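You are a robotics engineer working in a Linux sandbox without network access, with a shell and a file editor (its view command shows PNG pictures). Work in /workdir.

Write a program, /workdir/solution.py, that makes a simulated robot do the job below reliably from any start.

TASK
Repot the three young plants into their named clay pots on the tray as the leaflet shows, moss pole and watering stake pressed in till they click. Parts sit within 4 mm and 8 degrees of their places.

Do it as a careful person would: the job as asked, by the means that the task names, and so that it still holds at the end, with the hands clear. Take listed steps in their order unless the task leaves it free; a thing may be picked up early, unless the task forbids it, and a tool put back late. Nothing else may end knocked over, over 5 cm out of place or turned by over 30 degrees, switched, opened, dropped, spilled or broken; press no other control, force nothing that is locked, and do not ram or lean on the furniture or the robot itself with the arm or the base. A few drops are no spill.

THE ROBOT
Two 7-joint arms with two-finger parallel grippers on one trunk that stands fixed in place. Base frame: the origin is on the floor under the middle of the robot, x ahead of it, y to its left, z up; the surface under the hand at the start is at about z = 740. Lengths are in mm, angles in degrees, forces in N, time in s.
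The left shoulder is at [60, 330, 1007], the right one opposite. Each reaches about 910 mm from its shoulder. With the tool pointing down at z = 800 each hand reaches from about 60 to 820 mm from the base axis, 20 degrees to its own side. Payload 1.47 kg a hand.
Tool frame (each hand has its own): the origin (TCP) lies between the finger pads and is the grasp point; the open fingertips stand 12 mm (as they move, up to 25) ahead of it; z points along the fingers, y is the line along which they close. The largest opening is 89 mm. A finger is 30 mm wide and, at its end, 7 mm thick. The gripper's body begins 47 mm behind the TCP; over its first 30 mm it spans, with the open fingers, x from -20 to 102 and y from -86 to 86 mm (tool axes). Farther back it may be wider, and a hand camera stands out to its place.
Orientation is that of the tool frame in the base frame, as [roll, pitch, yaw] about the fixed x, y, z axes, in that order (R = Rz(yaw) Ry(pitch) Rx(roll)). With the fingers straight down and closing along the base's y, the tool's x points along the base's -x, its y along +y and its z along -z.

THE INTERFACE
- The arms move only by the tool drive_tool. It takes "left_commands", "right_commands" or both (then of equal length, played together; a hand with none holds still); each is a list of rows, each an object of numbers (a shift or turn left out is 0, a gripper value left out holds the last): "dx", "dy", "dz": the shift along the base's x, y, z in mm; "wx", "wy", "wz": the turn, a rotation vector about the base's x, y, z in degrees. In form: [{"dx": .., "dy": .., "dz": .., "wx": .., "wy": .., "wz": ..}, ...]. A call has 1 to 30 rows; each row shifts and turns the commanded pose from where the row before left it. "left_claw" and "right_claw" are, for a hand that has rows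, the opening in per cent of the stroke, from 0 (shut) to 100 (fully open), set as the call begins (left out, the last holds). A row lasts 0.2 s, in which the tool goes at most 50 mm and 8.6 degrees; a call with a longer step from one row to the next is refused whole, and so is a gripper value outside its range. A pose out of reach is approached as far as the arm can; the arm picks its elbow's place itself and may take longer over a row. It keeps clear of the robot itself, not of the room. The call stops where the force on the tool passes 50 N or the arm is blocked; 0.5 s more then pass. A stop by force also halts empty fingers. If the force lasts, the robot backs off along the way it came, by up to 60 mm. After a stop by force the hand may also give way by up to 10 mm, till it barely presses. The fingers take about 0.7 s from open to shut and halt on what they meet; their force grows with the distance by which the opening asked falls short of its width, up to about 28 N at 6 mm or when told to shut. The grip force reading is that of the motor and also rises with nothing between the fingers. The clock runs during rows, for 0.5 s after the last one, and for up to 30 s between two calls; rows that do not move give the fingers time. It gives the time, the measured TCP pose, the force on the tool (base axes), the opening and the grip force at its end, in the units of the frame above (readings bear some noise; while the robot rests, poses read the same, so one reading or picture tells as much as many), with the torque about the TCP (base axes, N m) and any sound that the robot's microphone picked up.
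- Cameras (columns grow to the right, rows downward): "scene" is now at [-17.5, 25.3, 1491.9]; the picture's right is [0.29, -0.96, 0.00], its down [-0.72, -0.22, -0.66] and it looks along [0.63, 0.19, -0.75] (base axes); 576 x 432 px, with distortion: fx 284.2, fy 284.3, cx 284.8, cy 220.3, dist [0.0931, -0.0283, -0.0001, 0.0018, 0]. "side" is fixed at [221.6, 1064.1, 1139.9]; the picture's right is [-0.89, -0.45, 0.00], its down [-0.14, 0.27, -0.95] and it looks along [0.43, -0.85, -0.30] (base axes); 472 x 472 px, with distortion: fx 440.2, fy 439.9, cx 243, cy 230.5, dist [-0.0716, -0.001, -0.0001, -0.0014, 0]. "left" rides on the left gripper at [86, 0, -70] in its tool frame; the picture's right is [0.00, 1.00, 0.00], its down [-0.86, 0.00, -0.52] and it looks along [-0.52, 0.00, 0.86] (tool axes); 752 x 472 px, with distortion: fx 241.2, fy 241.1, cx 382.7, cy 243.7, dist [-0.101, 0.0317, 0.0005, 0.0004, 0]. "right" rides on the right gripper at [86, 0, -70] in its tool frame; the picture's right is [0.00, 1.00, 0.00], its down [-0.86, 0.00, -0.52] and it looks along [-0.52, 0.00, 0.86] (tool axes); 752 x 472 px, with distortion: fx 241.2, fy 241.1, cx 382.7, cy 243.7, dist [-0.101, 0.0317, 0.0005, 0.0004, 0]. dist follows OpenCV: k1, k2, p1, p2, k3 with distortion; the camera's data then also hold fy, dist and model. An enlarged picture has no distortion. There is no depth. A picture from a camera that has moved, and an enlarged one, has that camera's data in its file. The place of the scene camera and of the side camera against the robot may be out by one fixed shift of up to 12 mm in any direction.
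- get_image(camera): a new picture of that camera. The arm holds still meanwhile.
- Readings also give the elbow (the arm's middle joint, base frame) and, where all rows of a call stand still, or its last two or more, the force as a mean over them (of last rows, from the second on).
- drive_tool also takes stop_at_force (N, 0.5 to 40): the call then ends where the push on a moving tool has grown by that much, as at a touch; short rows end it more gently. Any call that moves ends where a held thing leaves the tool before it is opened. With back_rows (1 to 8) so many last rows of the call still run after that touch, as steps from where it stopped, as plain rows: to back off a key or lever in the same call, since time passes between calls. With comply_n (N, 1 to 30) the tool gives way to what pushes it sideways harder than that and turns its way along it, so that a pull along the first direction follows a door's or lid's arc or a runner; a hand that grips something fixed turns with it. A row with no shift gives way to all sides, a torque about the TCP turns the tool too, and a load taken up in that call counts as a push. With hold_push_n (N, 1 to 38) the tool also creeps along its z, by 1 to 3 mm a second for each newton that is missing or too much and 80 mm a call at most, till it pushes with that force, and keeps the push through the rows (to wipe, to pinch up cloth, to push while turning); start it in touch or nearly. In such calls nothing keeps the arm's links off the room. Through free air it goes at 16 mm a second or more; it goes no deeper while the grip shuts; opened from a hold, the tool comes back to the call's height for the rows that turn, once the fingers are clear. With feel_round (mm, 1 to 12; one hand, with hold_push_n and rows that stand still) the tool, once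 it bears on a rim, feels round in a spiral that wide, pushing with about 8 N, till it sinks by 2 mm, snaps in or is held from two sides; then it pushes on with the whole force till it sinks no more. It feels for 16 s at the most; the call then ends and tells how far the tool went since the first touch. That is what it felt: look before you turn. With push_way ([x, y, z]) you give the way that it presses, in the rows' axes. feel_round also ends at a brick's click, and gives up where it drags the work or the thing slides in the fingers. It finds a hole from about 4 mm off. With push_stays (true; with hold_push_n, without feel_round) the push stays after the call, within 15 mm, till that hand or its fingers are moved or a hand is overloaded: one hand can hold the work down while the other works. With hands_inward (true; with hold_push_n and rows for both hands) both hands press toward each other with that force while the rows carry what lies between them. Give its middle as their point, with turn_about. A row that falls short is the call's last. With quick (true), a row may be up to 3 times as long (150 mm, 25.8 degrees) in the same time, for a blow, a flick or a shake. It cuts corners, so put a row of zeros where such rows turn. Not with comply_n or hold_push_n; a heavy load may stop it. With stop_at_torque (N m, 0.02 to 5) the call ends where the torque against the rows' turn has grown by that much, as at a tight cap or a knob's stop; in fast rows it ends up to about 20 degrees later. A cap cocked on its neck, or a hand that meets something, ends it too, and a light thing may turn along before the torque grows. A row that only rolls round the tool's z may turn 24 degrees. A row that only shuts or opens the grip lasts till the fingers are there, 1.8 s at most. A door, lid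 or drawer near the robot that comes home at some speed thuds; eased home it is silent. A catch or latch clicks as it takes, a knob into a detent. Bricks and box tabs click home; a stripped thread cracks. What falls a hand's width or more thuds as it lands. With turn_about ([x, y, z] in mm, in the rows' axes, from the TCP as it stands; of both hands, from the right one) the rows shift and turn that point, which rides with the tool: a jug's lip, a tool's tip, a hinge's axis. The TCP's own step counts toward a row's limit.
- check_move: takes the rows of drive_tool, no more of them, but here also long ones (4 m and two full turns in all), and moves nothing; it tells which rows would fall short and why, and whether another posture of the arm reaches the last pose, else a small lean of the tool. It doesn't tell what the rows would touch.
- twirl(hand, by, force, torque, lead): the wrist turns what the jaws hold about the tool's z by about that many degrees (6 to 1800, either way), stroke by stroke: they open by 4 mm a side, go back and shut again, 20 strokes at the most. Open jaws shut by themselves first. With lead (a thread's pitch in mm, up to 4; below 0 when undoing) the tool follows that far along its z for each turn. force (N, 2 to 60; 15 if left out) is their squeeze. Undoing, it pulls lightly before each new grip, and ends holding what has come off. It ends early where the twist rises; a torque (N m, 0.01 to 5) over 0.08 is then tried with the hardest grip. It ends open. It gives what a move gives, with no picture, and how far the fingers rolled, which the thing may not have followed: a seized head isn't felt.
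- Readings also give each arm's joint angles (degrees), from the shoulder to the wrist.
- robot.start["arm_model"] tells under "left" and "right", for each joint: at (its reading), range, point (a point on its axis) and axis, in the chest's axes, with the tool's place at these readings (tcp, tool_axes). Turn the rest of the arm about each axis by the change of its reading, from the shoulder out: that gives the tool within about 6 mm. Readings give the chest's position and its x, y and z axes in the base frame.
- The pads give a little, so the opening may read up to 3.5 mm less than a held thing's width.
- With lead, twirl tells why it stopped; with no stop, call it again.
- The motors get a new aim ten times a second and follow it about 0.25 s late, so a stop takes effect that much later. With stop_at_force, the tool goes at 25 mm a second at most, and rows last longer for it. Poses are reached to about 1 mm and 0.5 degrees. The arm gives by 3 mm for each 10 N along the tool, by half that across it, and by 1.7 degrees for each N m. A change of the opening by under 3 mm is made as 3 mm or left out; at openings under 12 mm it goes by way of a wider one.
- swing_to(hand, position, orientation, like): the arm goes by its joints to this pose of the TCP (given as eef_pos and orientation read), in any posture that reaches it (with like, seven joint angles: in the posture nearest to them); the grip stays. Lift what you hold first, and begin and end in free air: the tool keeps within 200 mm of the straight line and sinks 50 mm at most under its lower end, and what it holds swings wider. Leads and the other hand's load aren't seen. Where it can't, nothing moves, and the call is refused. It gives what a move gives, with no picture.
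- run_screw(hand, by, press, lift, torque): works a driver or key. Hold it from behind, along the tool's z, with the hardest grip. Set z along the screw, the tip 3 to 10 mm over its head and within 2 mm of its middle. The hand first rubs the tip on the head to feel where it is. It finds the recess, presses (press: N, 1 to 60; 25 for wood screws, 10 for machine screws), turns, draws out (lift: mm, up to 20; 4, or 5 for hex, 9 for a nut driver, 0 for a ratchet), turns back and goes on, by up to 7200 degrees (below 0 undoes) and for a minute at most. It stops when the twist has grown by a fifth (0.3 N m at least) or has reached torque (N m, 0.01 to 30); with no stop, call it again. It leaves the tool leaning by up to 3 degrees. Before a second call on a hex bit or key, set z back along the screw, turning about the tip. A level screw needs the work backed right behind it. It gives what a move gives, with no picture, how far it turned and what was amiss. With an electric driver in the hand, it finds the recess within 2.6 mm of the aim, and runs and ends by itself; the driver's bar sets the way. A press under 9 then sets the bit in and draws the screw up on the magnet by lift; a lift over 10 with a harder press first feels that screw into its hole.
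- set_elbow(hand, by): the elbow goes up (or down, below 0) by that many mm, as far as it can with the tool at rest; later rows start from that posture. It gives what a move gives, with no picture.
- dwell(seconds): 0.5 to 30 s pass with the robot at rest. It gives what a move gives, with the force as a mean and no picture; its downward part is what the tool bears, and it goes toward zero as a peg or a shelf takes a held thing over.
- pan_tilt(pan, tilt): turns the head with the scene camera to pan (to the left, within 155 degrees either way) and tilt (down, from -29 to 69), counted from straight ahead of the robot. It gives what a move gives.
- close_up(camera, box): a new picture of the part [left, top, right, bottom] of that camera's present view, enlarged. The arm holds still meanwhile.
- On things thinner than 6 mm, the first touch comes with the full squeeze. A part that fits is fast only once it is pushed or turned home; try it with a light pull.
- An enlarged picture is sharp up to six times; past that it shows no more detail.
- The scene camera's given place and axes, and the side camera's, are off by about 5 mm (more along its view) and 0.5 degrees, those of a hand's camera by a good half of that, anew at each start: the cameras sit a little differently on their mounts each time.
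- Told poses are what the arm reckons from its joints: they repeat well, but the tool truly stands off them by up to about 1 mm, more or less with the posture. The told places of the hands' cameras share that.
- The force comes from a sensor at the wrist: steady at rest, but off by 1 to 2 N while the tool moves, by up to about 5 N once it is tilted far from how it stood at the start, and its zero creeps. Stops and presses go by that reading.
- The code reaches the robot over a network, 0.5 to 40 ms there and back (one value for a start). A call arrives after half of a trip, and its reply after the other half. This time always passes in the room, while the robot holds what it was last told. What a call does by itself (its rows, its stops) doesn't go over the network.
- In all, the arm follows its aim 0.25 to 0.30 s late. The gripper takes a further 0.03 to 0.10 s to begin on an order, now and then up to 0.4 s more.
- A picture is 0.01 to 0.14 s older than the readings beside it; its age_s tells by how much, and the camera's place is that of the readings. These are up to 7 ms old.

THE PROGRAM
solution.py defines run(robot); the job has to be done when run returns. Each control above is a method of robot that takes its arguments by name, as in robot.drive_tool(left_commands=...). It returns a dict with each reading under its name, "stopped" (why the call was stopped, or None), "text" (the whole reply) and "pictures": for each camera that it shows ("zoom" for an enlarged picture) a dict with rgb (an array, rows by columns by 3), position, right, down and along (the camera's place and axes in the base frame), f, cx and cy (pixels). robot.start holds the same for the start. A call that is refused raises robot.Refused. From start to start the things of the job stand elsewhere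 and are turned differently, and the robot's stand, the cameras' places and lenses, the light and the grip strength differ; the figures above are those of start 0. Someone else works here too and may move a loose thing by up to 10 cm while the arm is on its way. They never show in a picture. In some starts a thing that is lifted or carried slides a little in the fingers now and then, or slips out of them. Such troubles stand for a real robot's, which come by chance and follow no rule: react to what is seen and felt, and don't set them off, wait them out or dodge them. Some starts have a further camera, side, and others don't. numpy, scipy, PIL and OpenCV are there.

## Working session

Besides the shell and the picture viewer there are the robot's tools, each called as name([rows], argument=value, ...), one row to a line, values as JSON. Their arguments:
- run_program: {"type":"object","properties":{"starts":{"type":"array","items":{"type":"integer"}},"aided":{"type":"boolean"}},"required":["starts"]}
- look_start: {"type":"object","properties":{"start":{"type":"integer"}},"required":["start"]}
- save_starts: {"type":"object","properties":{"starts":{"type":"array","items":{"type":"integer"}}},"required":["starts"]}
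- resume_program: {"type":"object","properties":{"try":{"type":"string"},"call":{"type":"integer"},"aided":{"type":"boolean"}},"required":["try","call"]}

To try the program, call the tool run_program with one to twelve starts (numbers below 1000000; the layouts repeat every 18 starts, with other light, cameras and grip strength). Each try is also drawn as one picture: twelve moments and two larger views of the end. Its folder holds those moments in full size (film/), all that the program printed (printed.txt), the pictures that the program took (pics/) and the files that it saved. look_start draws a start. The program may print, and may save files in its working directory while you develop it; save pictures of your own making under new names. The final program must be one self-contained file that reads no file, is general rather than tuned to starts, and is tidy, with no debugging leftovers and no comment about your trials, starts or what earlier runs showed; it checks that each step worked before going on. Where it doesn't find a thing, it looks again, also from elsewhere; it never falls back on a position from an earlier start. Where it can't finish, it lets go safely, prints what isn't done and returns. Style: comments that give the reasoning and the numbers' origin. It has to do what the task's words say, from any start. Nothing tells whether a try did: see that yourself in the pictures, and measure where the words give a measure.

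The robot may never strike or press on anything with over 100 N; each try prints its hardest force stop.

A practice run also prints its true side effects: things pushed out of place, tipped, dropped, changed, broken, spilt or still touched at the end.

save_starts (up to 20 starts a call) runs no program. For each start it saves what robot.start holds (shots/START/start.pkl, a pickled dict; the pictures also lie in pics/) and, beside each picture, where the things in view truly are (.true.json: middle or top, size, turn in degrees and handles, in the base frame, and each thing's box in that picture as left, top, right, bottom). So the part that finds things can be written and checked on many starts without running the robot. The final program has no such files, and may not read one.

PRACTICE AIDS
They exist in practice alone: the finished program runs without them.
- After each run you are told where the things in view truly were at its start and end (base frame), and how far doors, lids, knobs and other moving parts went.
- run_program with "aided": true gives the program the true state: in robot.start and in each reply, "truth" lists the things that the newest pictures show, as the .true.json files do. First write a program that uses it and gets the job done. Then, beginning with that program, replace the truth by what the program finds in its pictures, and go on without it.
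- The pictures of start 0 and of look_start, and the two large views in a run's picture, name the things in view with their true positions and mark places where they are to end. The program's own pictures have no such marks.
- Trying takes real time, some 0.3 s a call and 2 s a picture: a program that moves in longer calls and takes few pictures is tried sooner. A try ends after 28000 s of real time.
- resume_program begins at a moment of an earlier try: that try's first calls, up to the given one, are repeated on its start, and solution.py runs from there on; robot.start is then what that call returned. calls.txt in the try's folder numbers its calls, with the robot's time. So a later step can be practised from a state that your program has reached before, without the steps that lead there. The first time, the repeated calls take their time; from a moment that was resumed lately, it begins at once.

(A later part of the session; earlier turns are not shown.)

```bash
cd /workdir; cat > summ.py <<'E'
import json,pickle,glob,numpy as np
for s in range(18):
    d=pickle.load(open(f'shots/{s}/start.pkl','rb'))
    print('---',s,d['left_eef_pos'],d['right_eef_pos'],d['head pan, tilt'],d['chest position'],list(d['pictures']))
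    seen={}
    for f in glob.glob(f'shots/{s}/pics/*.true.json'):
        for t in json.load(open(f))['things']:
            seen[(t['name'],tuple(t['centre']))]=t
    for k in sorted(seen):
        t=seen[k]; print('  ',t['name'],t['centre'],t['size'],t['yaw'],t['foot_top_z'], {a:b for a,b in t.items() if a not in('name','centre','size','yaw','foot_top_z','box','tilt')} or '')
E
python3 summ.py | head -330
```

```text
--- 0 [434.9, 157.4, 1042.9] [437.9, -150.4, 1066.1] [16.7, 48.9] [-0.1, 0.1, 1007.1] ['scene', 'right', 'left', 'side']
   cane block [472.0, 95.0, 759.0] [60.0, 116.0, 38.0] -94.0 [740.0, 778.0] 
   cedar slat [525.0, -415.0, 750.0] [200.0, 20.0, 20.0] -88.0 [740.0, 760.0] 
   cedar slat [577.0, -419.0, 750.0] [200.0, 20.0, 20.0] -91.0 [740.0, 760.0] 
   cream windowsill pot [384.0, 504.0, 790.0] [110.0, 110.0, 101.0] -98.0 [740.0, 841.0] 
   drain disc [582.0, 313.0, 755.0] [56.0, 56.0, 31.0] 23.0 [740.0, 771.0] 
   drain disc [600.0, 78.0, 755.0] [56.0, 56.0, 31.0] -71.0 [740.0, 771.0] 
   drain disc [602.0, 227.0, 755.0] [56.0, 56.0, 31.0] -93.0 [740.0, 771.0] 
   moss pole [502.0, 93.0, 857.0] [25.0, 25.0, 222.0] -94.0 [746.0, 968.0] 
   nursery pack [681.0, -102.0, 777.0] [93.0, 321.0, 75.0] -105.0 [740.0, 815.0] 
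   slate windowsill pot [430.0, 219.0, 790.0] [110.0, 110.0, 101.0] -81.0 [740.0, 841.0] 
   terracotta windowsill pot [717.0, 583.0, 790.0] [110.0, 110.0, 101.0] 16.0 [740.0, 841.0] 
   watering stake [442.0, 97.0, 808.0] [28.0, 28.0, 124.0] -94.0 [746.0, 870.0] 
   windowsill tray [724.0, 231.0, 750.0] [410.0, 125.0, 20.0] -90.0 [740.0, 760.0] 
   young elephant ear [568.0, -81.0, 872.0] [82.0, 100.0, 249.0] -15.0 [748.0, 997.0] 
   young money tree [679.0, -112.0, 856.0] [104.0, 102.0, 217.0] -15.0 [748.0, 965.0] 
   young monstera [790.0, -140.0, 861.0] [87.0, 100.0, 225.0] -15.0 [748.0, 973.0] 
--- 1 [442.5, 134.5, 1060.4] [407.0, -220.3, 1076.1] [6.1, 49.6] [0.0, 0.0, 1007.0] ['scene', 'right', 'left', 'side']
   cane block [559.0, -90.0, 759.0] [60.0, 116.0, 38.0] -93.0 [740.0, 778.0] 
   cream windowsill pot [482.0, 494.0, 790.0] [110.0, 110.0, 101.0] 152.0 [740.0, 841.0] 
   drain disc [386.0, -42.0, 755.0] [56.0, 56.0, 31.0] -78.0 [740.0, 771.0] 
   drain disc [550.0, 157.0, 755.0] [56.0, 56.0, 31.0] 18.0 [740.0, 771.0] 
   drain disc [586.0, 14.0, 755.0] [56.0, 56.0, 31.0] -6.0 [740.0, 771.0] 
   moss pole [589.0, -92.0, 857.0] [25.0, 25.0, 222.0] -93.0 [746.0, 968.0] 
   nursery pack [688.0, -275.0, 777.0] [93.0, 321.0, 75.0] -66.0 [740.0, 815.0] 
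   slate windowsill pot [418.0, 184.0, 790.0] [110.0, 110.0, 101.0] -19.0 [740.0, 841.0] 
   terracotta windowsill pot [740.0, 418.0, 790.0] [110.0, 110.0, 101.0] -91.0 [740.0, 841.0] 
   watering stake [529.0, -88.0, 808.0] [28.0, 28.0, 124.0] -93.0 [746.0, 870.0] 
   windowsill tray [728.0, 67.0, 750.0] [410.0, 125.0, 20.0] -89.0 [740.0, 760.0] 
   young elephant ear [587.0, -330.0, 872.0] [82.0, 100.0, 249.0] 24.0 [748.0, 997.0] 
   young money tree [692.0, -284.0, 856.0] [104.0, 102.0, 217.0] 24.0 [748.0, 965.0] 
   young monstera [797.0, -236.0, 861.0] [87.0, 100.0, 225.0] 24.0 [748.0, 973.0] 
--- 2 [402.2, 228.1, 1054.2] [430.1, -173.3, 1059.9] [10.9, 48.9] [0.0, 0.1, 1007.0] ['scene', 'right', 'left', 'side']
   cane block [564.0, 30.0, 759.0] [60.0, 116.0, 38.0] -96.0 [740.0, 778.0] 
   cedar slat [525.0, -415.0, 750.0] [200.0, 20.0, 20.0] -88.0 [740.0, 760.0] 
   cedar slat [577.0, -419.0, 750.0] [200.0, 20.0, 20.0] -91.0 [740.0, 760.0] 
   cream windowsill pot [495.0, 410.0, 790.0] [110.0, 110.0, 101.0] -89.0 [740.0, 841.0] 
   drain disc [453.0, 123.0, 755.0] [56.0, 56.0, 31.0] 149.0 [740.0, 771.0] 
   drain disc [494.0, 525.0, 755.0] [56.0, 56.0, 31.0] 143.0 [740.0, 771.0] 
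   drain disc [567.0, 211.0, 755.0] [56.0, 56.0, 31.0] 15.0 [740.0, 771.0] 
   moss pole [594.0, 27.0, 857.0] [25.0, 25.0, 222.0] -96.0 [746.0, 968.0] 
   nursery pack [697.0, -103.0, 777.0] [93.0, 321.0, 75.0] -85.0 [740.0, 815.0] 
   slate windowsill pot [416.0, 256.0, 790.0] [110.0, 110.0, 101.0] -56.0 [740.0, 841.0] 
   terracotta windowsill pot [707.0, 539.0, 790.0] [110.0, 110.0, 101.0] 10.0 [740.0, 841.0] 
   watering stake [534.0, 33.0, 808.0] [28.0, 28.0, 124.0] -96.0 [746.0, 870.0] 
   windowsill tray [707.0, 206.0, 750.0] [410.0, 125.0, 20.0] -90.0 [740.0, 760.0] 
   young elephant ear [583.0, -123.0, 872.0] [82.0, 100.0, 249.0] 5.0 [748.0, 997.0] 
   young money tree [698.0, -113.0, 856.0] [104.0, 102.0, 217.0] 5.0 [748.0, 965.0] 
   young monstera [812.0, -101.0, 861.0] [87.0, 100.0, 225.0] 5.0 [748.0, 973.0] 
--- 3 [435.5, 157.0, 1072.9] [448.5, -315.0, 1049.8] [8.5, 50.0] [0.0, -0.1, 1006.7] ['scene', 'right', 'left', 'side']
   cane block [565.0, -104.0, 759.0] [60.0, 116.0, 38.0] -101.0 [740.0, 778.0] 
   cedar slat [525.0, -565.0, 750.0] [200.0, 20.0, 20.0] -88.0 [740.0, 760.0] 
   cedar slat [577.0, -569.0, 750.0] [200.0, 20.0, 20.0] -91.0 [740.0, 760.0] 
   cream windowsill pot [553.0, 427.0, 790.0] [110.0, 110.0, 101.0] -30.0 [740.0, 841.0] 
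   drain disc [452.0, 136.0, 755.0] [56.0, 56.0, 31.0] -75.0 [740.0, 771.0] 
   drain disc [506.0, 4.0, 755.0] [56.0, 56.0, 31.0] -85.0 [740.0, 771.0] 
   drain disc [579.0, 96.0, 755.0] [56.0, 56.0, 31.0] -100.0 [740.0, 771.0] 
   moss pole [594.0, -109.0, 857.0] [25.0, 25.0, 222.0] -101.0 [746.0, 968.0] 
   nursery pack [634.0, -216.0, 777.0] [93.0, 321.0, 75.0] -93.0 [740.0, 815.0] 
   slate windowsill pot [472.0, 270.0, 790.0] [110.0, 110.0, 101.0] -103.0 [740.0, 841.0] 
   terracotta windowsill pot [733.0, 515.0, 790.0] [110.0, 110.0, 101.0] -88.0 [740.0, 841.0] 
   watering stake [535.0, -98.0, 808.0] [28.0, 28.0, 124.0] -101.0 [746.0, 870.0] 
   windowsill tray [734.0, 100.0, 750.0] [410.0, 125.0, 20.0] -93.0 [740.0, 760.0] 
   young elephant ear [519.0, -218.0, 872.0] [82.0, 100.0, 249.0] -3.0 [748.0, 997.0] 
   young money tree [634.0, -226.0, 856.0] [104.0, 102.0, 217.0] -3.0 [748.0, 965.0] 
   young monstera [748.0, -232.0, 861.0] [87.0, 100.0, 225.0] -3.0 [748.0, 973.0] 
--- 4 [443.7, 130.3, 1031.8] [404.8, -224.2, 1048.9] [8.2, 48.6] [0.1, 0.1, 1007.1] ['scene', 'right', 'left', 'side']
   cane block [494.0, -33.0, 759.0] [60.0, 116.0, 38.0] -84.0 [740.0, 778.0] 
   cedar slat [525.0, -515.0, 750.0] [200.0, 20.0, 20.0] -88.0 [740.0, 760.0] 
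   cream windowsill pot [395.0, 428.0, 790.0] [110.0, 110.0, 101.0] 117.0 [740.0, 841.0] 
   drain disc [494.0, 128.0, 755.0] [56.0, 56.0, 31.0] 69.0 [740.0, 771.0] 
   drain disc [584.0, 66.0, 755.0] [56.0, 56.0, 31.0] -17.0 [740.0, 771.0] 
   drain disc [586.0, 183.0, 755.0] [56.0, 56.0, 31.0] 4.0 [740.0, 771.0] 
   moss pole [524.0, -30.0, 857.0] [25.0, 25.0, 222.0] -84.0 [746.0, 968.0] 
   nursery pack [602.0, -197.0, 777.0] [93.0, 321.0, 75.0] -78.0 [740.0, 815.0] 
   slate windowsill pot [459.0, 266.0, 790.0] [110.0, 110.0, 101.0] -101.0 [740.0, 841.0] 
   terracotta windowsill pot [681.0, 556.0, 790.0] [110.0, 110.0, 101.0] 20.0 [740.0, 841.0] 
   watering stake [464.0, -36.0, 808.0] [28.0, 28.0, 124.0] -84.0 [746.0, 870.0] 
   windowsill tray [726.0, 153.0, 750.0] [410.0, 125.0, 20.0] -89.0 [740.0, 760.0] 
   young elephant ear [491.0, -230.0, 872.0] [82.0, 100.0, 249.0] 12.0 [748.0, 997.0] 
   young money tree [604.0, -207.0, 856.0] [104.0, 102.0, 217.0] 12.0 [748.0, 965.0] 
   young monstera [715.0, -182.0, 861.0] [87.0, 100.0, 225.0] 12.0 [748.0, 973.0] 
--- 5 [424.3, 185.3, 1062.4] [569.1, -270.5, 1008.8] [16.4, 48.6] [-0.1, -0.2, 1007.0] ['scene', 'right', 'left', 'side']
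   cedar slat [525.0, -415.0, 750.0] [200.0, 20.0, 20.0] -88.0 [740.0, 760.0] 
   cedar slat [577.0, -419.0, 750.0] [200.0, 20.0, 20.0] -91.0 [740.0, 760.0] 
   cedar slat [629.0, -423.0, 750.0] [200.0, 20.0, 20.0] -89.0 [740.0, 760.0] 
   cedar slat [681.0, -415.0, 750.0] [200.0, 20.0, 20.0] -88.0 [740.0, 760.0] 
   cream windowsill pot [477.0, 608.0, 790.0] [110.0, 110.0, 101.0] -3.0 [740.0, 841.0] 
   drain disc [397.0, 219.0, 755.0] [56.0, 56.0, 31.0] 0.0 [740.0, 771.0] 
   drain disc [492.0, -24.0, 755.0] [56.0, 56.0, 31.0] -13.0 [740.0, 771.0] 
   drain disc [537.0, 303.0, 755.0] [56.0, 56.0, 31.0] -140.0 [740.0, 771.0] 
   moss pole [535.0, 137.0, 857.0] [25.0, 25.0, 222.0] -99.0 [746.0, 968.0] 
   slate windowsill pot [456.0, 458.0, 790.0] [110.0, 110.0, 101.0] -176.0 [740.0, 841.0] 
   terracotta windowsill pot [683.0, 608.0, 790.0] [110.0, 110.0, 101.0] -29.0 [740.0, 841.0] 
   watering stake [476.0, 146.0, 808.0] [28.0, 28.0, 124.0] -99.0 [746.0, 870.0] 
   windowsill tray [708.0, 243.0, 750.0] [410.0, 125.0, 20.0] -88.0 [740.0, 760.0] 
   young elephant ear [597.0, -80.0, 872.0] [82.0, 100.0, 249.0] -21.0 [748.0, 997.0] 
   young money tree [704.0, -123.0, 856.0] [104.0, 102.0, 217.0] -21.0 [748.0, 965.0] 
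   young monstera [811.0, -164.0, 861.0] [87.0, 100.0, 225.0] -21.0 [748.0, 973.0] 
--- 6 [443.2, 134.7, 1060.7] [419.7, -195.5, 1081.4] [11.6, 51.5] [-0.1, -0.0, 1007.0] ['scene', 'right', 'left', 'side']
   cane block [556.0, -36.0, 759.0] [60.0, 116.0, 38.0] -99.0 [740.0, 778.0] 
   cream windowsill pot [439.0, 461.0, 790.0] [110.0, 110.0, 101.0] 96.0 [740.0, 841.0] 
   drain disc [379.0, 15.0, 755.0] [56.0, 56.0, 31.0] -104.0 [740.0, 771.0] 
   drain disc [557.0, 98.0, 755.0] [56.0, 56.0, 31.0] 175.0 [740.0, 771.0] 
   drain disc [860.0, -30.0, 755.0] [56.0, 56.0, 31.0] 93.0 [740.0, 771.0] 
   moss pole [586.0, -40.0, 857.0] [25.0, 25.0, 222.0] -99.0 [746.0, 968.0] 
   nursery pack [567.0, -176.0, 777.0] [93.0, 321.0, 75.0] -84.0 [740.0, 815.0] 
   slate windowsill pot [523.0, 264.0, 790.0] [110.0, 110.0, 101.0] 46.0 [740.0, 841.0] 
   terracotta windowsill pot [708.0, 437.0, 790.0] [110.0, 110.0, 101.0] 170.0 [740.0, 841.0] 
   watering stake [527.0, -31.0, 808.0] [28.0, 28.0, 124.0] -99.0 [746.0, 870.0] 
   windowsill tray [708.0, 133.0, 750.0] [410.0, 125.0, 20.0] -90.0 [740.0, 760.0] 
   young elephant ear [453.0, -197.0, 872.0] [82.0, 100.0, 249.0] 6.0 [748.0, 997.0] 
   young money tree [568.0, -186.0, 856.0] [104.0, 102.0, 217.0] 6.0 [748.0, 965.0] 
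   young monstera [682.0, -172.0, 861.0] [87.0, 100.0, 225.0] 6.0 [748.0, 973.0] 
--- 7 [446.3, 124.5, 1019.9] [445.7, -317.6, 981.8] [0.1, 45.8] [-0.0, 0.1, 1006.9] ['scene', 'right', 'left', 'side']
   cane block [512.0, -60.0, 759.0] [60.0, 116.0, 38.0] -86.0 [740.0, 778.0] 
   cedar slat [525.0, -515.0, 750.0] [200.0, 20.0, 20.0] -88.0 [740.0, 760.0] 
   cedar slat [577.0, -519.0, 750.0] [200.0, 20.0, 20.0] -91.0 [740.0, 760.0] 
   cedar slat [629.0, -523.0, 750.0] [200.0, 20.0, 20.0] -89.0 [740.0, 760.0] 
   cream windowsill pot [599.0, 571.0, 790.0] [110.0, 110.0, 101.0] 5.0 [740.0, 841.0] 
   drain disc [552.0, 41.0, 755.0] [56.0, 56.0, 31.0] -136.0 [740.0, 771.0] 
   drain disc [593.0, 136.0, 755.0] [56.0, 56.0, 31.0] -7.0 [740.0, 771.0] 
   drain disc [599.0, 456.0, 755.0] [56.0, 56.0, 31.0] -111.0 [740.0, 771.0] 
   moss pole [542.0, -58.0, 857.0] [25.0, 25.0, 222.0] -86.0 [746.0, 968.0] 
   slate windowsill pot [493.0, 253.0, 790.0] [110.0, 110.0, 101.0] 94.0 [740.0, 841.0] 
   terracotta windowsill pot [722.0, 425.0, 790.0] [110.0, 110.0, 101.0] 166.0 [740.0, 841.0] 
   watering stake [482.0, -63.0, 808.0] [28.0, 28.0, 124.0] -86.0 [746.0, 870.0] 
   windowsill tray [729.0, 95.0, 750.0] [410.0, 125.0, 20.0] -91.0 [740.0, 760.0] 
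   young elephant ear [608.0, -264.0, 872.0] [82.0, 100.0, 249.0] 13.0 [748.0, 997.0] 
   young money tree [720.0, -239.0, 856.0] [104.0, 102.0, 217.0] 13.0 [748.0, 965.0] 
   young monstera [831.0, -211.0, 861.0] [87.0, 100.0, 225.0] 13.0 [748.0, 973.0] 
--- 8 [430.7, 168.8, 1069.0] [395.1, -239.7, 1062.6] [10.2, 47.7] [0.1, 0.0, 1007.1] ['scene', 'right', 'left', 'side']
   cane block [590.0, -60.0, 759.0] [60.0, 116.0, 38.0] -67.0 [740.0, 778.0] 
   cedar slat [525.0, -515.0, 750.0] [200.0, 20.0, 20.0] -88.0 [740.0, 760.0] 
   cream windowsill pot [490.0, 503.0, 790.0] [110.0, 110.0, 101.0] -81.0 [740.0, 841.0] 
   drain disc [459.0, 84.0, 755.0] [56.0, 56.0, 31.0] 105.0 [740.0, 771.0] 
   drain disc [589.0, 83.0, 755.0] [56.0, 56.0, 31.0] -105.0 [740.0, 771.0] 
   drain disc [604.0, 173.0, 755.0] [56.0, 56.0, 31.0] -25.0 [740.0, 771.0] 
   moss pole [617.0, -48.0, 857.0] [25.0, 25.0, 222.0] -67.0 [746.0, 968.0] 
   nursery pack [722.0, -236.0, 777.0] [93.0, 321.0, 75.0] -110.0 [740.0, 815.0] 
   slate windowsill pot [505.0, 326.0, 790.0] [110.0, 110.0, 101.0] -87.0 [740.0, 841.0] 
   terracotta windowsill pot [722.0, 512.0, 790.0] [110.0, 110.0, 101.0] 61.0 [740.0, 841.0] 
   watering stake [562.0, -72.0, 808.0] [28.0, 28.0, 124.0] -67.0 [746.0, 870.0] 
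   windowsill tray [739.0, 149.0, 750.0] [410.0, 125.0, 20.0] -90.0 [740.0, 760.0] 
   young elephant ear [610.0, -205.0, 872.0] [82.0, 100.0, 249.0] -20.0 [748.0, 997.0] 
   young money tree [718.0, -245.0, 856.0] [104.0, 102.0, 217.0] -20.0 [748.0, 965.0] 
   young monstera [826.0, -283.0, 861.0] [87.0, 100.0, 225.0] -20.0 [748.0, 973.0] 
--- 9 [440.0, 144.9, 1047.1] [419.9, -194.6, 1021.7] [11.8, 48.6] [-0.0, 0.2, 1007.1] ['scene', 'right', 'left', 'side']
   cane block [552.0, -62.0, 759.0] [60.0, 116.0, 38.0] -62.0 [740.0, 778.0] 
   cedar slat [525.0, -515.0, 750.0] [200.0, 20.0, 20.0] -88.0 [740.0, 760.0] 
   cream windowsill pot [521.0, 527.0, 790.0] [110.0, 110.0, 101.0] -29.0 [740.0, 841.0] 
   drain disc [437.0, 154.0, 755.0] [56.0, 56.0, 31.0] -81.0 [740.0, 771.0] 
   drain disc [581.0, 76.0, 755.0] [56.0, 56.0, 31.0] 45.0 [740.0, 771.0] 
   drain disc [601.0, 242.0, 755.0] [56.0, 56.0, 31.0] -174.0 [740.0, 771.0] 
   moss pole [579.0, -48.0, 857.0] [25.0, 25.0, 222.0] -62.0 [746.0, 968.0] 
   nursery pack [614.0, -196.0, 777.0] [93.0, 321.0, 75.0] -94.0 [740.0, 815.0] 
   slate windowsill pot [519.0, 352.0, 790.0] [110.0, 110.0, 101.0] 170.0 [740.0, 841.0] 
   terracotta windowsill pot [716.0, 461.0, 790.0] [110.0, 110.0, 101.0] -151.0 [740.0, 841.0] 
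   watering stake [526.0, -76.0, 808.0] [28.0, 28.0, 124.0] -62.0 [746.0, 870.0] 
   windowsill tray [724.0, 155.0, 750.0] [410.0, 125.0, 20.0] -93.0 [740.0, 760.0] 
   young elephant ear [499.0, -197.0, 872.0] [82.0, 100.0, 249.0] -4.0 [748.0, 997.0] 
   young money tree [614.0, -206.0, 856.0] [104.0, 102.0, 217.0] -4.0 [748.0, 965.0] 
   young monstera [728.0, -213.0, 861.0] [87.0, 100.0, 225.0] -4.0 [748.0, 973.0] 
--- 10 [496.4, 321.6, 997.8] [441.5, -139.1, 1028.1] [22.8, 49.4] [-0.1, 0.0, 1007.0] ['scene', 'right', 'left', 'side']
   cane block [561.0, 45.0, 759.0] [60.0, 116.0, 38.0] -89.0 [740.0, 778.0] 
   cedar slat [525.0, -415.0, 750.0] [200.0, 20.0, 20.0] -88.0 [740.0, 760.0] 
   cedar slat [577.0, -419.0, 750.0] [200.0, 20.0, 20.0] -91.0 [740.0, 760.0] 
   cream windowsill pot [454.0, 592.0, 790.0] [110.0, 110.0, 101.0] -64.0 [740.0, 841.0] 
   drain disc [378.0, 94.0, 755.0] [56.0, 56.0, 31.0] 63.0 [740.0, 771.0] 
   drain disc [491.0, 165.0, 755.0] [56.0, 56.0, 31.0] 123.0 [740.0, 771.0] 
   drain disc [611.0, 211.0, 755.0] [56.0, 56.0, 31.0] -171.0 [740.0, 771.0] 
   moss pole [591.0, 46.0, 857.0] [25.0, 25.0, 222.0] -89.0 [746.0, 968.0] 
   nursery pack [704.0, -60.0, 777.0] [93.0, 321.0, 75.0] -89.0 [740.0, 815.0] 
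   slate windowsill pot [479.0, 304.0, 790.0] [110.0, 110.0, 101.0] -84.0 [740.0, 841.0] 
   terracotta windowsill pot [686.0, 597.0, 790.0] [110.0, 110.0, 101.0] -163.0 [740.0, 841.0] 
   watering stake [531.0, 44.0, 808.0] [28.0, 28.0, 124.0] -89.0 [746.0, 870.0] 
   windowsill tray [720.0, 230.0, 750.0] [410.0, 125.0, 20.0] -90.0 [740.0, 760.0] 
   young elephant ear [589.0, -71.0, 872.0] [82.0, 100.0, 249.0] 1.0 [748.0, 997.0] 
   young money tree [704.0, -70.0, 856.0] [104.0, 102.0, 217.0] 1.0 [748.0, 965.0] 
   young monstera [819.0, -67.0, 861.0] [87.0, 100.0, 225.0] 1.0 [748.0, 973.0] 
--- 11 [382.1, 84.6, 1081.0] [546.3, -351.2, 979.3] [8.1, 48.7] [0.1, 0.1, 1007.0] ['scene', 'right', 'left', 'side']
   cedar slat [525.0, -515.0, 750.0] [200.0, 20.0, 20.0] -88.0 [740.0, 760.0] 
   cedar slat [577.0, -519.0, 750.0] [200.0, 20.0, 20.0] -91.0 [740.0, 760.0] 
   cedar slat [629.0, -523.0, 750.0] [200.0, 20.0, 20.0] -90.0 [740.0, 760.0] 
   cream windowsill pot [508.0, 479.0, 790.0] [110.0, 110.0, 101.0] -5.0 [740.0, 841.0] 
   drain disc [484.0, 162.0, 755.0] [56.0, 56.0, 31.0] 140.0 [740.0, 771.0] 
   drain disc [513.0, 64.0, 755.0] [56.0, 56.0, 31.0] 62.0 [740.0, 771.0] 
   drain disc [666.0, 358.0, 755.0] [56.0, 56.0, 31.0] 169.0 [740.0, 771.0] 
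   moss pole [571.0, -90.0, 857.0] [25.0, 25.0, 222.0] -76.0 [746.0, 968.0] 
   nursery pack [677.0, -216.0, 777.0] [93.0, 321.0, 75.0] -94.0 [740.0, 815.0] 
   slate windowsill pot [553.0, 330.0, 790.0] [110.0, 110.0, 101.0] -171.0 [740.0, 841.0] 
   terracotta windowsill pot [654.0, 480.0, 790.0] [110.0, 110.0, 101.0] 93.0 [740.0, 841.0] 
   watering stake [513.0, -105.0, 808.0] [28.0, 28.0, 124.0] -76.0 [746.0, 870.0] 
   windowsill tray [732.0, 72.0, 750.0] [410.0, 125.0, 20.0] 88.0 [740.0, 760.0] 
   young elephant ear [562.0, -216.0, 872.0] [82.0, 100.0, 249.0] -4.0 [748.0, 997.0] 
   young money tree [677.0, -226.0, 856.0] [104.0, 102.0, 217.0] -4.0 [748.0, 965.0] 
   young monstera [791.0, -233.0, 861.0] [87.0, 100.0, 225.0] -4.0 [748.0, 973.0] 
--- 12 [433.2, 162.7, 1029.0] [436.3, -154.4, 1026.7] [14.2, 48.4] [-0.1, -0.3, 1007.0] ['scene', 'right', 'left', 'side']
   cane block [535.0, 11.0, 759.0] [60.0, 116.0, 38.0] -104.0 [740.0, 778.0] 
   cedar slat [525.0, -415.0, 750.0] [200.0, 20.0, 20.0] -88.0 [740.0, 760.0] 
   cedar slat [577.0, -419.0, 750.0] [200.0, 20.0, 20.0] -91.0 [740.0, 760.0] 
   cream windowsill pot [533.0, 644.0, 790.0] [110.0, 110.0, 101.0] 117.0 [740.0, 841.0] 
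   drain disc [463.0, 223.0, 755.0] [56.0, 56.0, 31.0] -141.0 [740.0, 771.0] 
   drain disc [470.0, 329.0, 755.0] [56.0, 56.0, 31.0] 152.0 [740.0, 771.0] 
   drain disc [573.0, 132.0, 755.0] [56.0, 56.0, 31.0] 23.0 [740.0, 771.0] 
   moss pole [564.0, 4.0, 857.0] [25.0, 25.0, 222.0] -104.0 [746.0, 968.0] 
   nursery pack [633.0, -121.0, 777.0] [93.0, 321.0, 75.0] -82.0 [740.0, 815.0] 
   slate windowsill pot [515.0, 463.0, 790.0] [110.0, 110.0, 101.0] -36.0 [740.0, 841.0] 
   terracotta windowsill pot [729.0, 558.0, 790.0] [110.0, 110.0, 101.0] 3.0 [740.0, 841.0] 
   watering stake [506.0, 19.0, 808.0] [28.0, 28.0, 124.0] -104.0 [746.0, 870.0] 
   windowsill tray [716.0, 187.0, 750.0] [410.0, 125.0, 20.0] -87.0 [740.0, 760.0] 
   young elephant ear [520.0, -145.0, 872.0] [82.0, 100.0, 249.0] 8.0 [748.0, 997.0] 
   young money tree [634.0, -131.0, 856.0] [104.0, 102.0, 217.0] 8.0 [748.0, 965.0] 
   young monstera [748.0, -114.0, 861.0] [87.0, 100.0, 225.0] 8.0 [748.0, 973.0] 
--- 13 [435.2, 158.1, 1014.5] [423.1, -187.5, 1026.3] [12.4, 50.2] [0.0, -0.0, 1007.0] ['scene', 'right', 'left', 'side']
   cane block [565.0, -62.0, 759.0] [60.0, 116.0, 38.0] -90.0 [740.0, 778.0] 
   cedar slat [525.0, -515.0, 750.0] [200.0, 20.0, 20.0] -88.0 [740.0, 760.0] 
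   cream windowsill pot [559.0, 529.0, 790.0] [110.0, 110.0, 101.0] 73.0 [740.0, 841.0] 
   drain disc [427.0, -78.0, 755.0] [56.0, 56.0, 31.0] -130.0 [740.0, 771.0] 
   drain disc [499.0, 163.0, 755.0] [56.0, 56.0, 31.0] -152.0 [740.0, 771.0] 
   drain disc [514.0, 54.0, 755.0] [56.0, 56.0, 31.0] -175.0 [740.0, 771.0] 
   moss pole [595.0, -62.0, 857.0] [25.0, 25.0, 222.0] -90.0 [746.0, 968.0] 
   nursery pack [662.0, -172.0, 777.0] [93.0, 321.0, 75.0] -92.0 [740.0, 815.0] 
   slate windowsill pot [543.0, 307.0, 790.0] [110.0, 110.0, 101.0] 2.0 [740.0, 841.0] 
   terracotta windowsill pot [721.0, 513.0, 790.0] [110.0, 110.0, 101.0] 69.0 [740.0, 841.0] 
   watering stake [535.0, -62.0, 808.0] [28.0, 28.0, 124.0] -90.0 [746.0, 870.0] 
   windowsill tray [722.0, 142.0, 750.0] [410.0, 125.0, 20.0] -95.0 [740.0, 760.0] 
   young elephant ear [546.0, -178.0, 872.0] [82.0, 100.0, 249.0] -2.0 [748.0, 997.0] 
   young money tree [661.0, -182.0, 856.0] [104.0, 102.0, 217.0] -2.0 [748.0, 965.0] 
   young monstera [776.0, -184.0, 861.0] [87.0, 100.0, 225.0] -2.0 [748.0, 973.0] 
--- 14 [436.4, 156.1, 1012.3] [438.2, -149.2, 993.5] [12.6, 49.0] [-0.1, -0.1, 1007.0] ['scene', 'right', 'left', 'side']
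   cane block [542.0, 44.0, 759.0] [60.0, 116.0, 38.0] -89.0 [740.0, 778.0] 
   cedar slat [525.0, -415.0, 750.0] [200.0, 20.0, 20.0] -88.0 [740.0, 760.0] 
   cedar slat [577.0, -419.0, 750.0] [200.0, 20.0, 20.0] -91.0 [740.0, 760.0] 
   cream windowsill pot [532.0, 650.0, 790.0] [110.0, 110.0, 101.0] 7.0 [740.0, 841.0] 
   drain disc [421.0, 128.0, 755.0] [56.0, 56.0, 31.0] 77.0 [740.0, 771.0] 
   drain disc [560.0, 333.0, 755.0] [56.0, 56.0, 31.0] 58.0 [740.0, 771.0] 
   drain disc [572.0, 142.0, 755.0] [56.0, 56.0, 31.0] -51.0 [740.0, 771.0] 
   moss pole [572.0, 45.0, 857.0] [25.0, 25.0, 222.0] -89.0 [746.0, 968.0] 
   nursery pack [665.0, -120.0, 777.0] [93.0, 321.0, 75.0] -70.0 [740.0, 815.0] 
   slate windowsill pot [511.0, 481.0, 790.0] [110.0, 110.0, 101.0] 98.0 [740.0, 841.0] 
   terracotta windowsill pot [732.0, 550.0, 790.0] [110.0, 110.0, 101.0] 111.0 [740.0, 841.0] 
   watering stake [512.0, 44.0, 808.0] [28.0, 28.0, 124.0] -89.0 [746.0, 870.0] 
   windowsill tray [732.0, 227.0, 750.0] [410.0, 125.0, 20.0] -94.0 [740.0, 760.0] 
   young elephant ear [560.0, -167.0, 872.0] [82.0, 100.0, 249.0] 20.0 [748.0, 997.0] 
   young money tree [669.0, -130.0, 856.0] [104.0, 102.0, 217.0] 20.0 [748.0, 965.0] 
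   young monstera [776.0, -90.0, 861.0] [87.0, 100.0, 225.0] 20.0 [748.0, 973.0] 
--- 15 [616.8, 227.0, 986.2] [444.6, -127.9, 1031.3] [11.2, 47.2] [-0.0, 0.0, 1007.1] ['scene', 'right', 'left', 'side']
   cane block [569.0, 41.0, 759.0] [60.0, 116.0, 38.0] -90.0 [740.0, 778.0] 
   cedar slat [525.0, -415.0, 750.0] [200.0, 20.0, 20.0] -88.0 [740.0, 760.0] 
   cream windowsill pot [514.0, 606.0, 790.0] [110.0, 110.0, 101.0] 111.0 [740.0, 841.0] 
   drain disc [491.0, 215.0, 755.0] [56.0, 56.0, 31.0] 172.0 [740.0, 771.0] 
   drain disc [522.0, 125.0, 755.0] [56.0, 56.0, 31.0] -153.0 [740.0, 771.0] 
   drain disc [592.0, 268.0, 755.0] [56.0, 56.0, 31.0] 55.0 [740.0, 771.0] 
   leaflet [934.0, 330.0, 873.0] [420.0, 193.0, 265.0] -92.0 [740.0, 1005.0] 
   moss pole [599.0, 41.0, 857.0] [25.0, 25.0, 222.0] -90.0 [746.0, 968.0] 
   nursery pack [711.0, -117.0, 777.0] [93.0, 321.0, 75.0] -115.0 [740.0, 815.0] 
   slate windowsill pot [467.0, 405.0, 790.0] [110.0, 110.0, 101.0] 114.0 [740.0, 841.0] 
   terracotta windowsill pot [724.0, 608.0, 790.0] [110.0, 110.0, 101.0] -55.0 [740.0, 841.0] 
   watering stake [539.0, 41.0, 808.0] [28.0, 28.0, 124.0] -90.0 [746.0, 870.0] 
   windowsill tray [720.0, 230.0, 750.0] [410.0, 125.0, 20.0] -90.0 [740.0, 760.0] 
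   young elephant ear [603.0, -76.0, 872.0] [82.0, 100.0, 249.0] -25.0 [748.0, 997.0] 
   young money tree [707.0, -126.0, 856.0] [104.0, 102.0, 217.0] -25.0 [748.0, 965.0] 
   young monstera [812.0, -173.0, 861.0] [87.0, 100.0, 225.0] -25.0 [748.0, 973.0] 
--- 16 [493.5, 150.3, 975.1] [484.0, -268.3, 991.3] [8.7, 50.1] [-0.0, 0.1, 1007.1] ['scene', 'right', 'left', 'side']
   cane block [565.0, -112.0, 759.0] [60.0, 116.0, 38.0] -90.0 [740.0, 778.0] 
   cedar slat [525.0, -565.0, 750.0] [200.0, 20.0, 20.0] -88.0 [740.0, 760.0] 
   cedar slat [577.0, -569.0, 750.0] [200.0, 20.0, 20.0] -91.0 [740.0, 760.0] 
   cream windowsill pot [451.0, 443.0, 790.0] [110.0, 110.0, 101.0] -90.0 [740.0, 841.0] 
   drain disc [442.0, 64.0, 755.0] [56.0, 56.0, 31.0] -173.0 [740.0, 771.0] 
   drain disc [573.0, 159.0, 755.0] [56.0, 56.0, 31.0] 122.0 [740.0, 771.0] 
   drain disc [586.0, 24.0, 755.0] [56.0, 56.0, 31.0] 148.0 [740.0, 771.0] 
   moss pole [595.0, -112.0, 857.0] [25.0, 25.0, 222.0] -90.0 [746.0, 968.0] 
   nursery pack [654.0, -230.0, 777.0] [93.0, 321.0, 75.0] -80.0 [740.0, 815.0] 
   slate windowsill pot [479.0, 304.0, 790.0] [110.0, 110.0, 101.0] -171.0 [740.0, 841.0] 
   terracotta windowsill pot [712.0, 486.0, 790.0] [110.0, 110.0, 101.0] 12.0 [740.0, 841.0] 
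   watering stake [535.0, -112.0, 808.0] [28.0, 28.0, 124.0] -90.0 [746.0, 870.0] 
   windowsill tray [726.0, 90.0, 750.0] [410.0, 125.0, 20.0] -89.0 [740.0, 760.0] 
   young elephant ear [542.0, -258.0, 872.0] [82.0, 100.0, 249.0] 10.0 [748.0, 997.0] 
   young money tree [656.0, -240.0, 856.0] [104.0, 102.0, 217.0] 10.0 [748.0, 965.0] 
   young monstera [768.0, -219.0, 861.0] [87.0, 100.0, 225.0] 10.0 [748.0, 973.0] 
--- 17 [457.8, 70.7, 977.3] [421.5, -327.9, 1016.1] [8.6, 49.2] [-0.0, 0.0, 1007.0] ['scene', 'right', 'left', 'side']
   cane block [470.0, 32.0, 759.0] [60.0, 116.0, 38.0] -110.0 [740.0, 778.0] 
   cedar slat [525.0, -515.0, 750.0] [200.0, 20.0, 20.0] -88.0 [740.0, 760.0] 
   cedar slat [577.0, -519.0, 750.0] [200.0, 20.0, 20.0] -91.0 [740.0, 760.0] 
   cream windowsill pot [512.0, 498.0, 790.0] [110.0, 110.0, 101.0] -20.0 [740.0, 841.0] 
   drain disc [437.0, -80.0, 755.0] [56.0, 56.0, 31.0] -44.0 [740.0, 771.0] 
   drain disc [488.0, 181.0, 755.0] [56.0, 56.0, 31.0] -66.0 [740.0, 771.0] 
   drain disc [570.0, 147.0, 755.0] [56.0, 56.0, 31.0] 92.0 [740.0, 771.0] 
   moss pole [498.0, 22.0, 857.0] [25.0, 25.0, 222.0] -110.0 [746.0, 968.0] 
   nursery pack [629.0, -222.0, 777.0] [93.0, 321.0, 75.0] -91.0 [740.0, 815.0] 
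   slate windowsill pot [501.0, 331.0, 790.0] [110.0, 110.0, 101.0] -64.0 [740.0, 841.0] 
   terracotta windowsill pot [727.0, 422.0, 790.0] [110.0, 110.0, 101.0] 140.0 [740.0, 841.0] 
   watering stake [442.0, 42.0, 808.0] [28.0, 28.0, 124.0] -110.0 [746.0, 870.0] 
   windowsill tray [732.0, 56.0, 750.0] [410.0, 125.0, 20.0] 87.0 [740.0, 760.0] 
   young elephant ear [514.0, -229.0, 872.0] [82.0, 100.0, 249.0] -1.0 [748.0, 997.0] 
   young money tree [629.0, -232.0, 856.0] [104.0, 102.0, 217.0] -1.0 [748.0, 965.0] 
   young monstera [744.0, -233.0, 861.0] [87.0, 100.0, 225.0] -1.0 [748.0, 973.0] 
```

```bash
cd /workdir; cat > mont.py <<'E'
import pickle,numpy as np,cv2
for k in range(3):
    ims=[pickle.load(open(f'shots/{s}/start.pkl','rb'))['pictures']['scene']['rgb'] for s in range(6*k,6*k+6)]
    m=np.vstack([np.hstack(ims[:3]),np.hstack(ims[3:])])
    cv2.imwrite(f'm{k}.png',m[...,::-1])
E
python3 mont.py
```

```text
(no output)
```

View /workdir/m0.png

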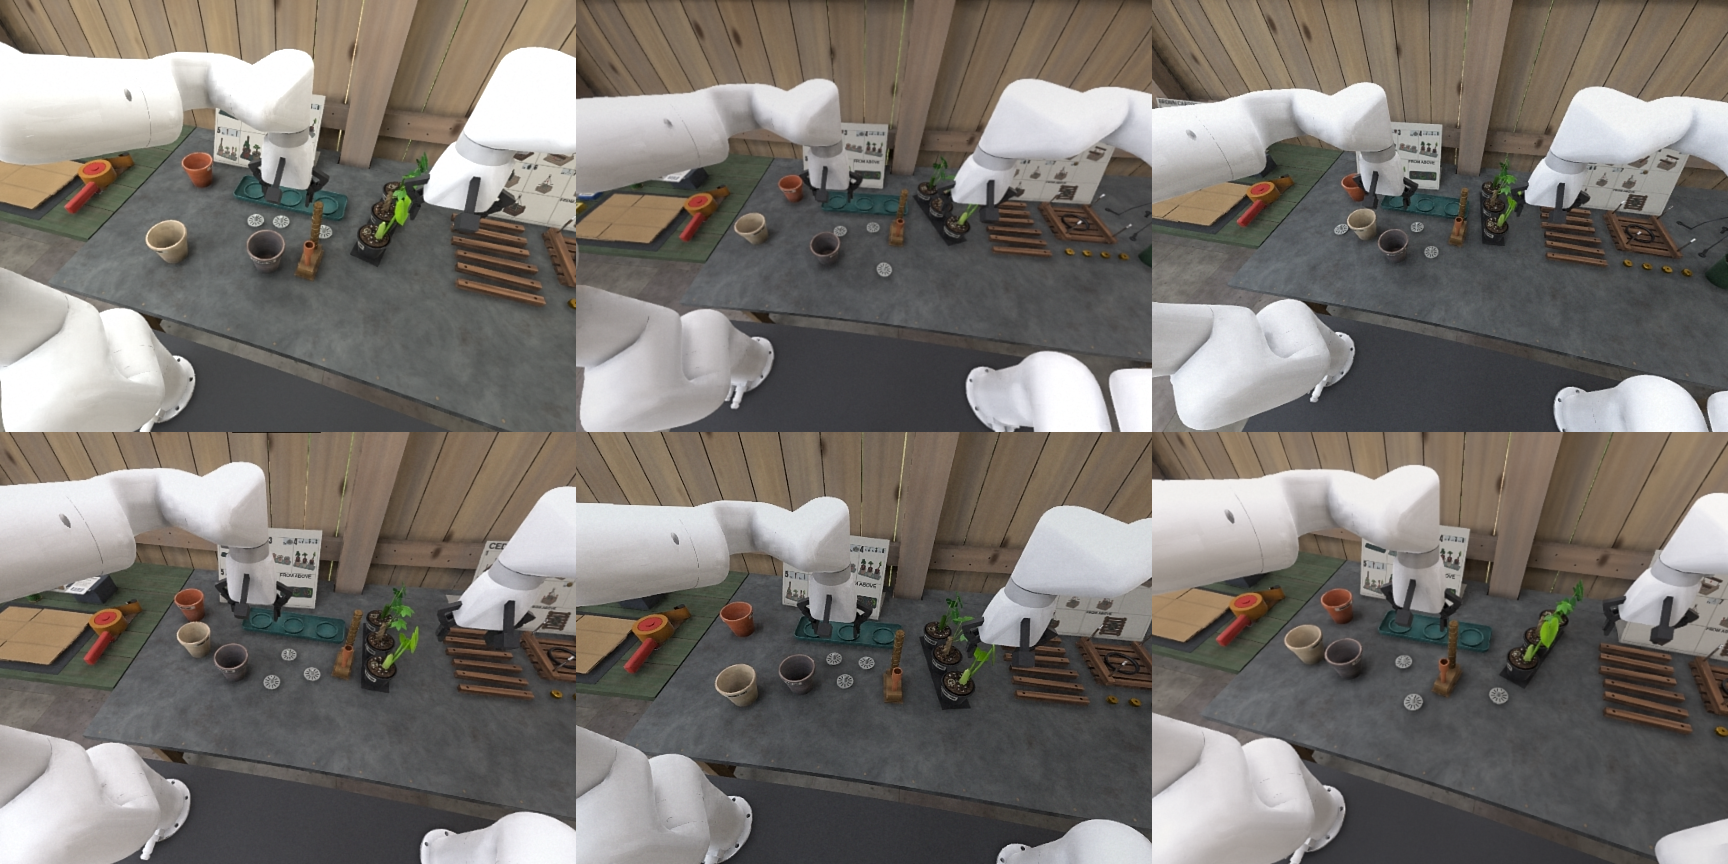

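View /workdir/m1.png

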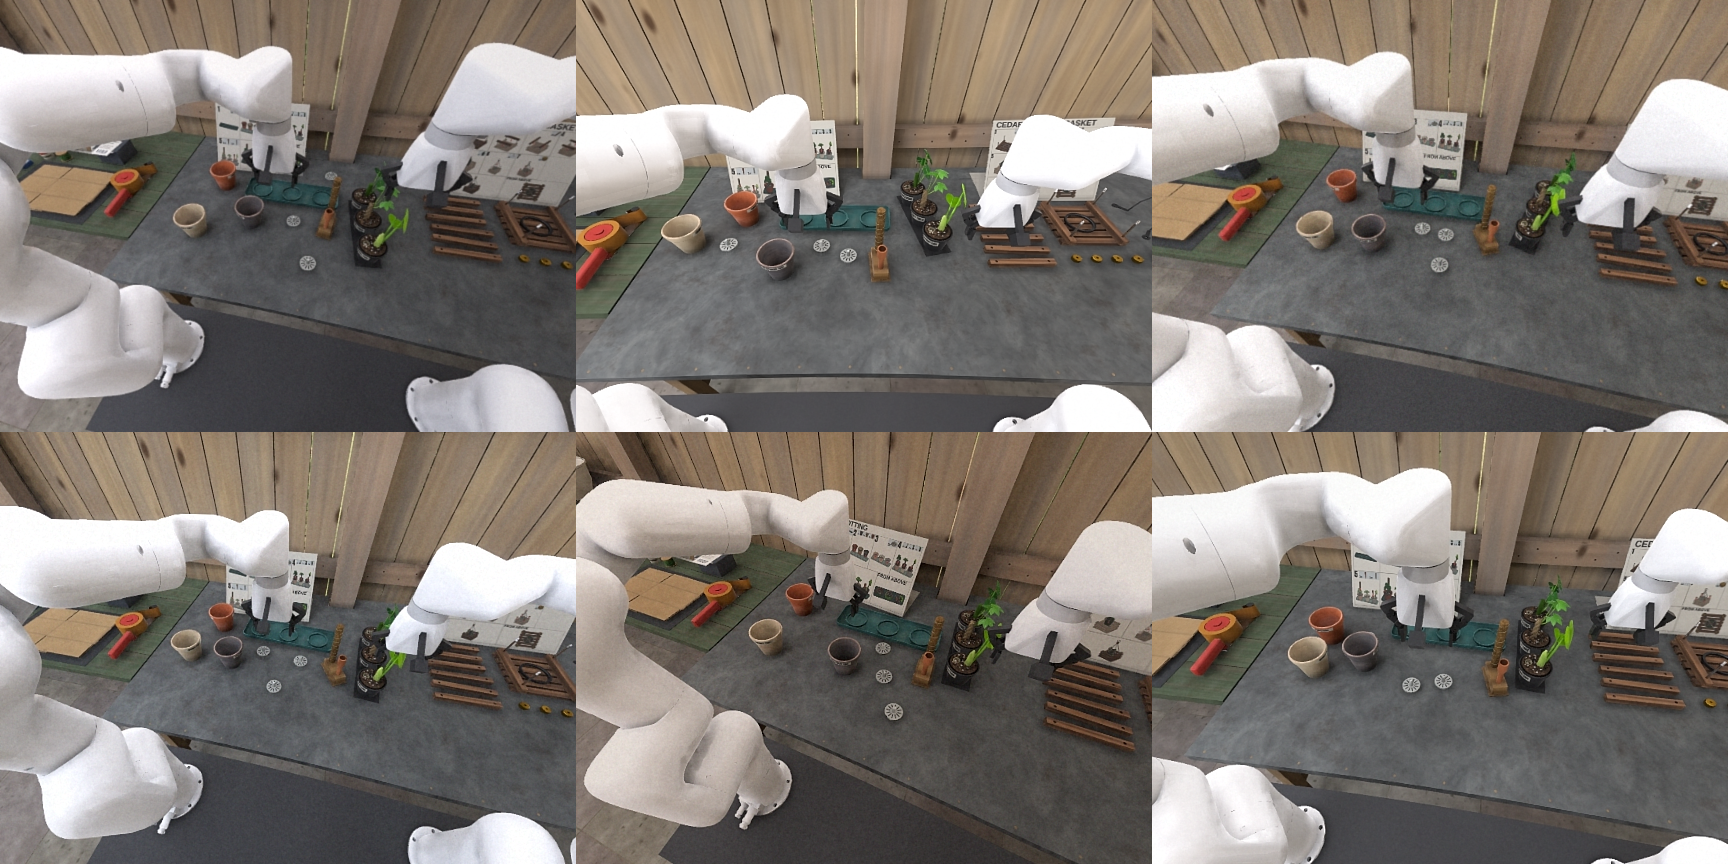

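```bash
cd /workdir; cat > solution.py <<'E'
import numpy as np, cv2
from scipy.spatial.transform import Rotation as Rot

def R_of(o): return Rot.from_euler('xyz', o, degrees=True).as_matrix()
class B:
    def __init__(s, robot):
        s.r=robot; s.st=robot.start
    def move(s, hand, p, R=None, step=40, **kw):
        p0=np.array(s.st[hand+'_eef_pos']); R0=R_of(s.st[hand+'_orientation'])
        R=R0 if R is None else R
        w=Rot.from_matrix(R@R0.T).as_rotvec(degrees=True); d=np.array(p)-p0
        n=int(max(1,np.ceil(np.linalg.norm(d)/step),np.ceil(np.linalg.norm(w)/8)))
        rows=[dict(dx=d[0]/n,dy=d[1]/n,dz=d[2]/n,wx=w[0]/n,wy=w[1]/n,wz=w[2]/n)]*n
        s.st=s.r.drive_tool(**{hand+'_commands':rows+[{}]},**kw)
        print(s.st['text'])
        return s.st
def run(robot):
    b=B(robot)
    print([m for m in dir(robot) if not m.startswith('_')])
    b.move('left',[350,600,1100])
    b.move('right',[350,-450,1100])
    r=robot.get_image(camera='scene'); print(r['text'])
    p=r['pictures']['scene']
    def proj(p,X):
        d=np.array(X)-p['position']; return p['cx']+p['f']*d@p['right']/(d@p['along']),p['cy']+p['f']*d@p['down']/(d@p['along'])
    u,v=proj(p,[934,330,873])
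    r=robot.close_up(camera='scene',box=[int(u-65),int(v-48),int(u+65),int(v+48)]); print(r['text'], {k:(v if k!='rgb' else v.shape) for k,v in r['pictures']['zoom'].items()})
    R=Rot.from_euler('y',-35,degrees=True).as_matrix()@R_of([180,0,180])
    b.move('left',[620,330,1080],R)
    r=robot.get_image(camera='left')
    p=r['pictures']['left']
    u,v=proj(p,[934,330,873])
    r=robot.close_up(camera='left',box=[int(u-150),int(v-100),int(u+150),int(v+100)]); print(r['text'], {k:(v if k!='rgb' else v.shape) for k,v in r['pictures']['zoom'].items()})
    for du in (-1,0,1):
        for dv in (-1,1):
            r=robot.close_up(camera='left',box=[int(u+du*75-55),int(v+dv*35-45),int(u+du*75+55),int(v+dv*35+45)])
E
```

```text
(no output)
```

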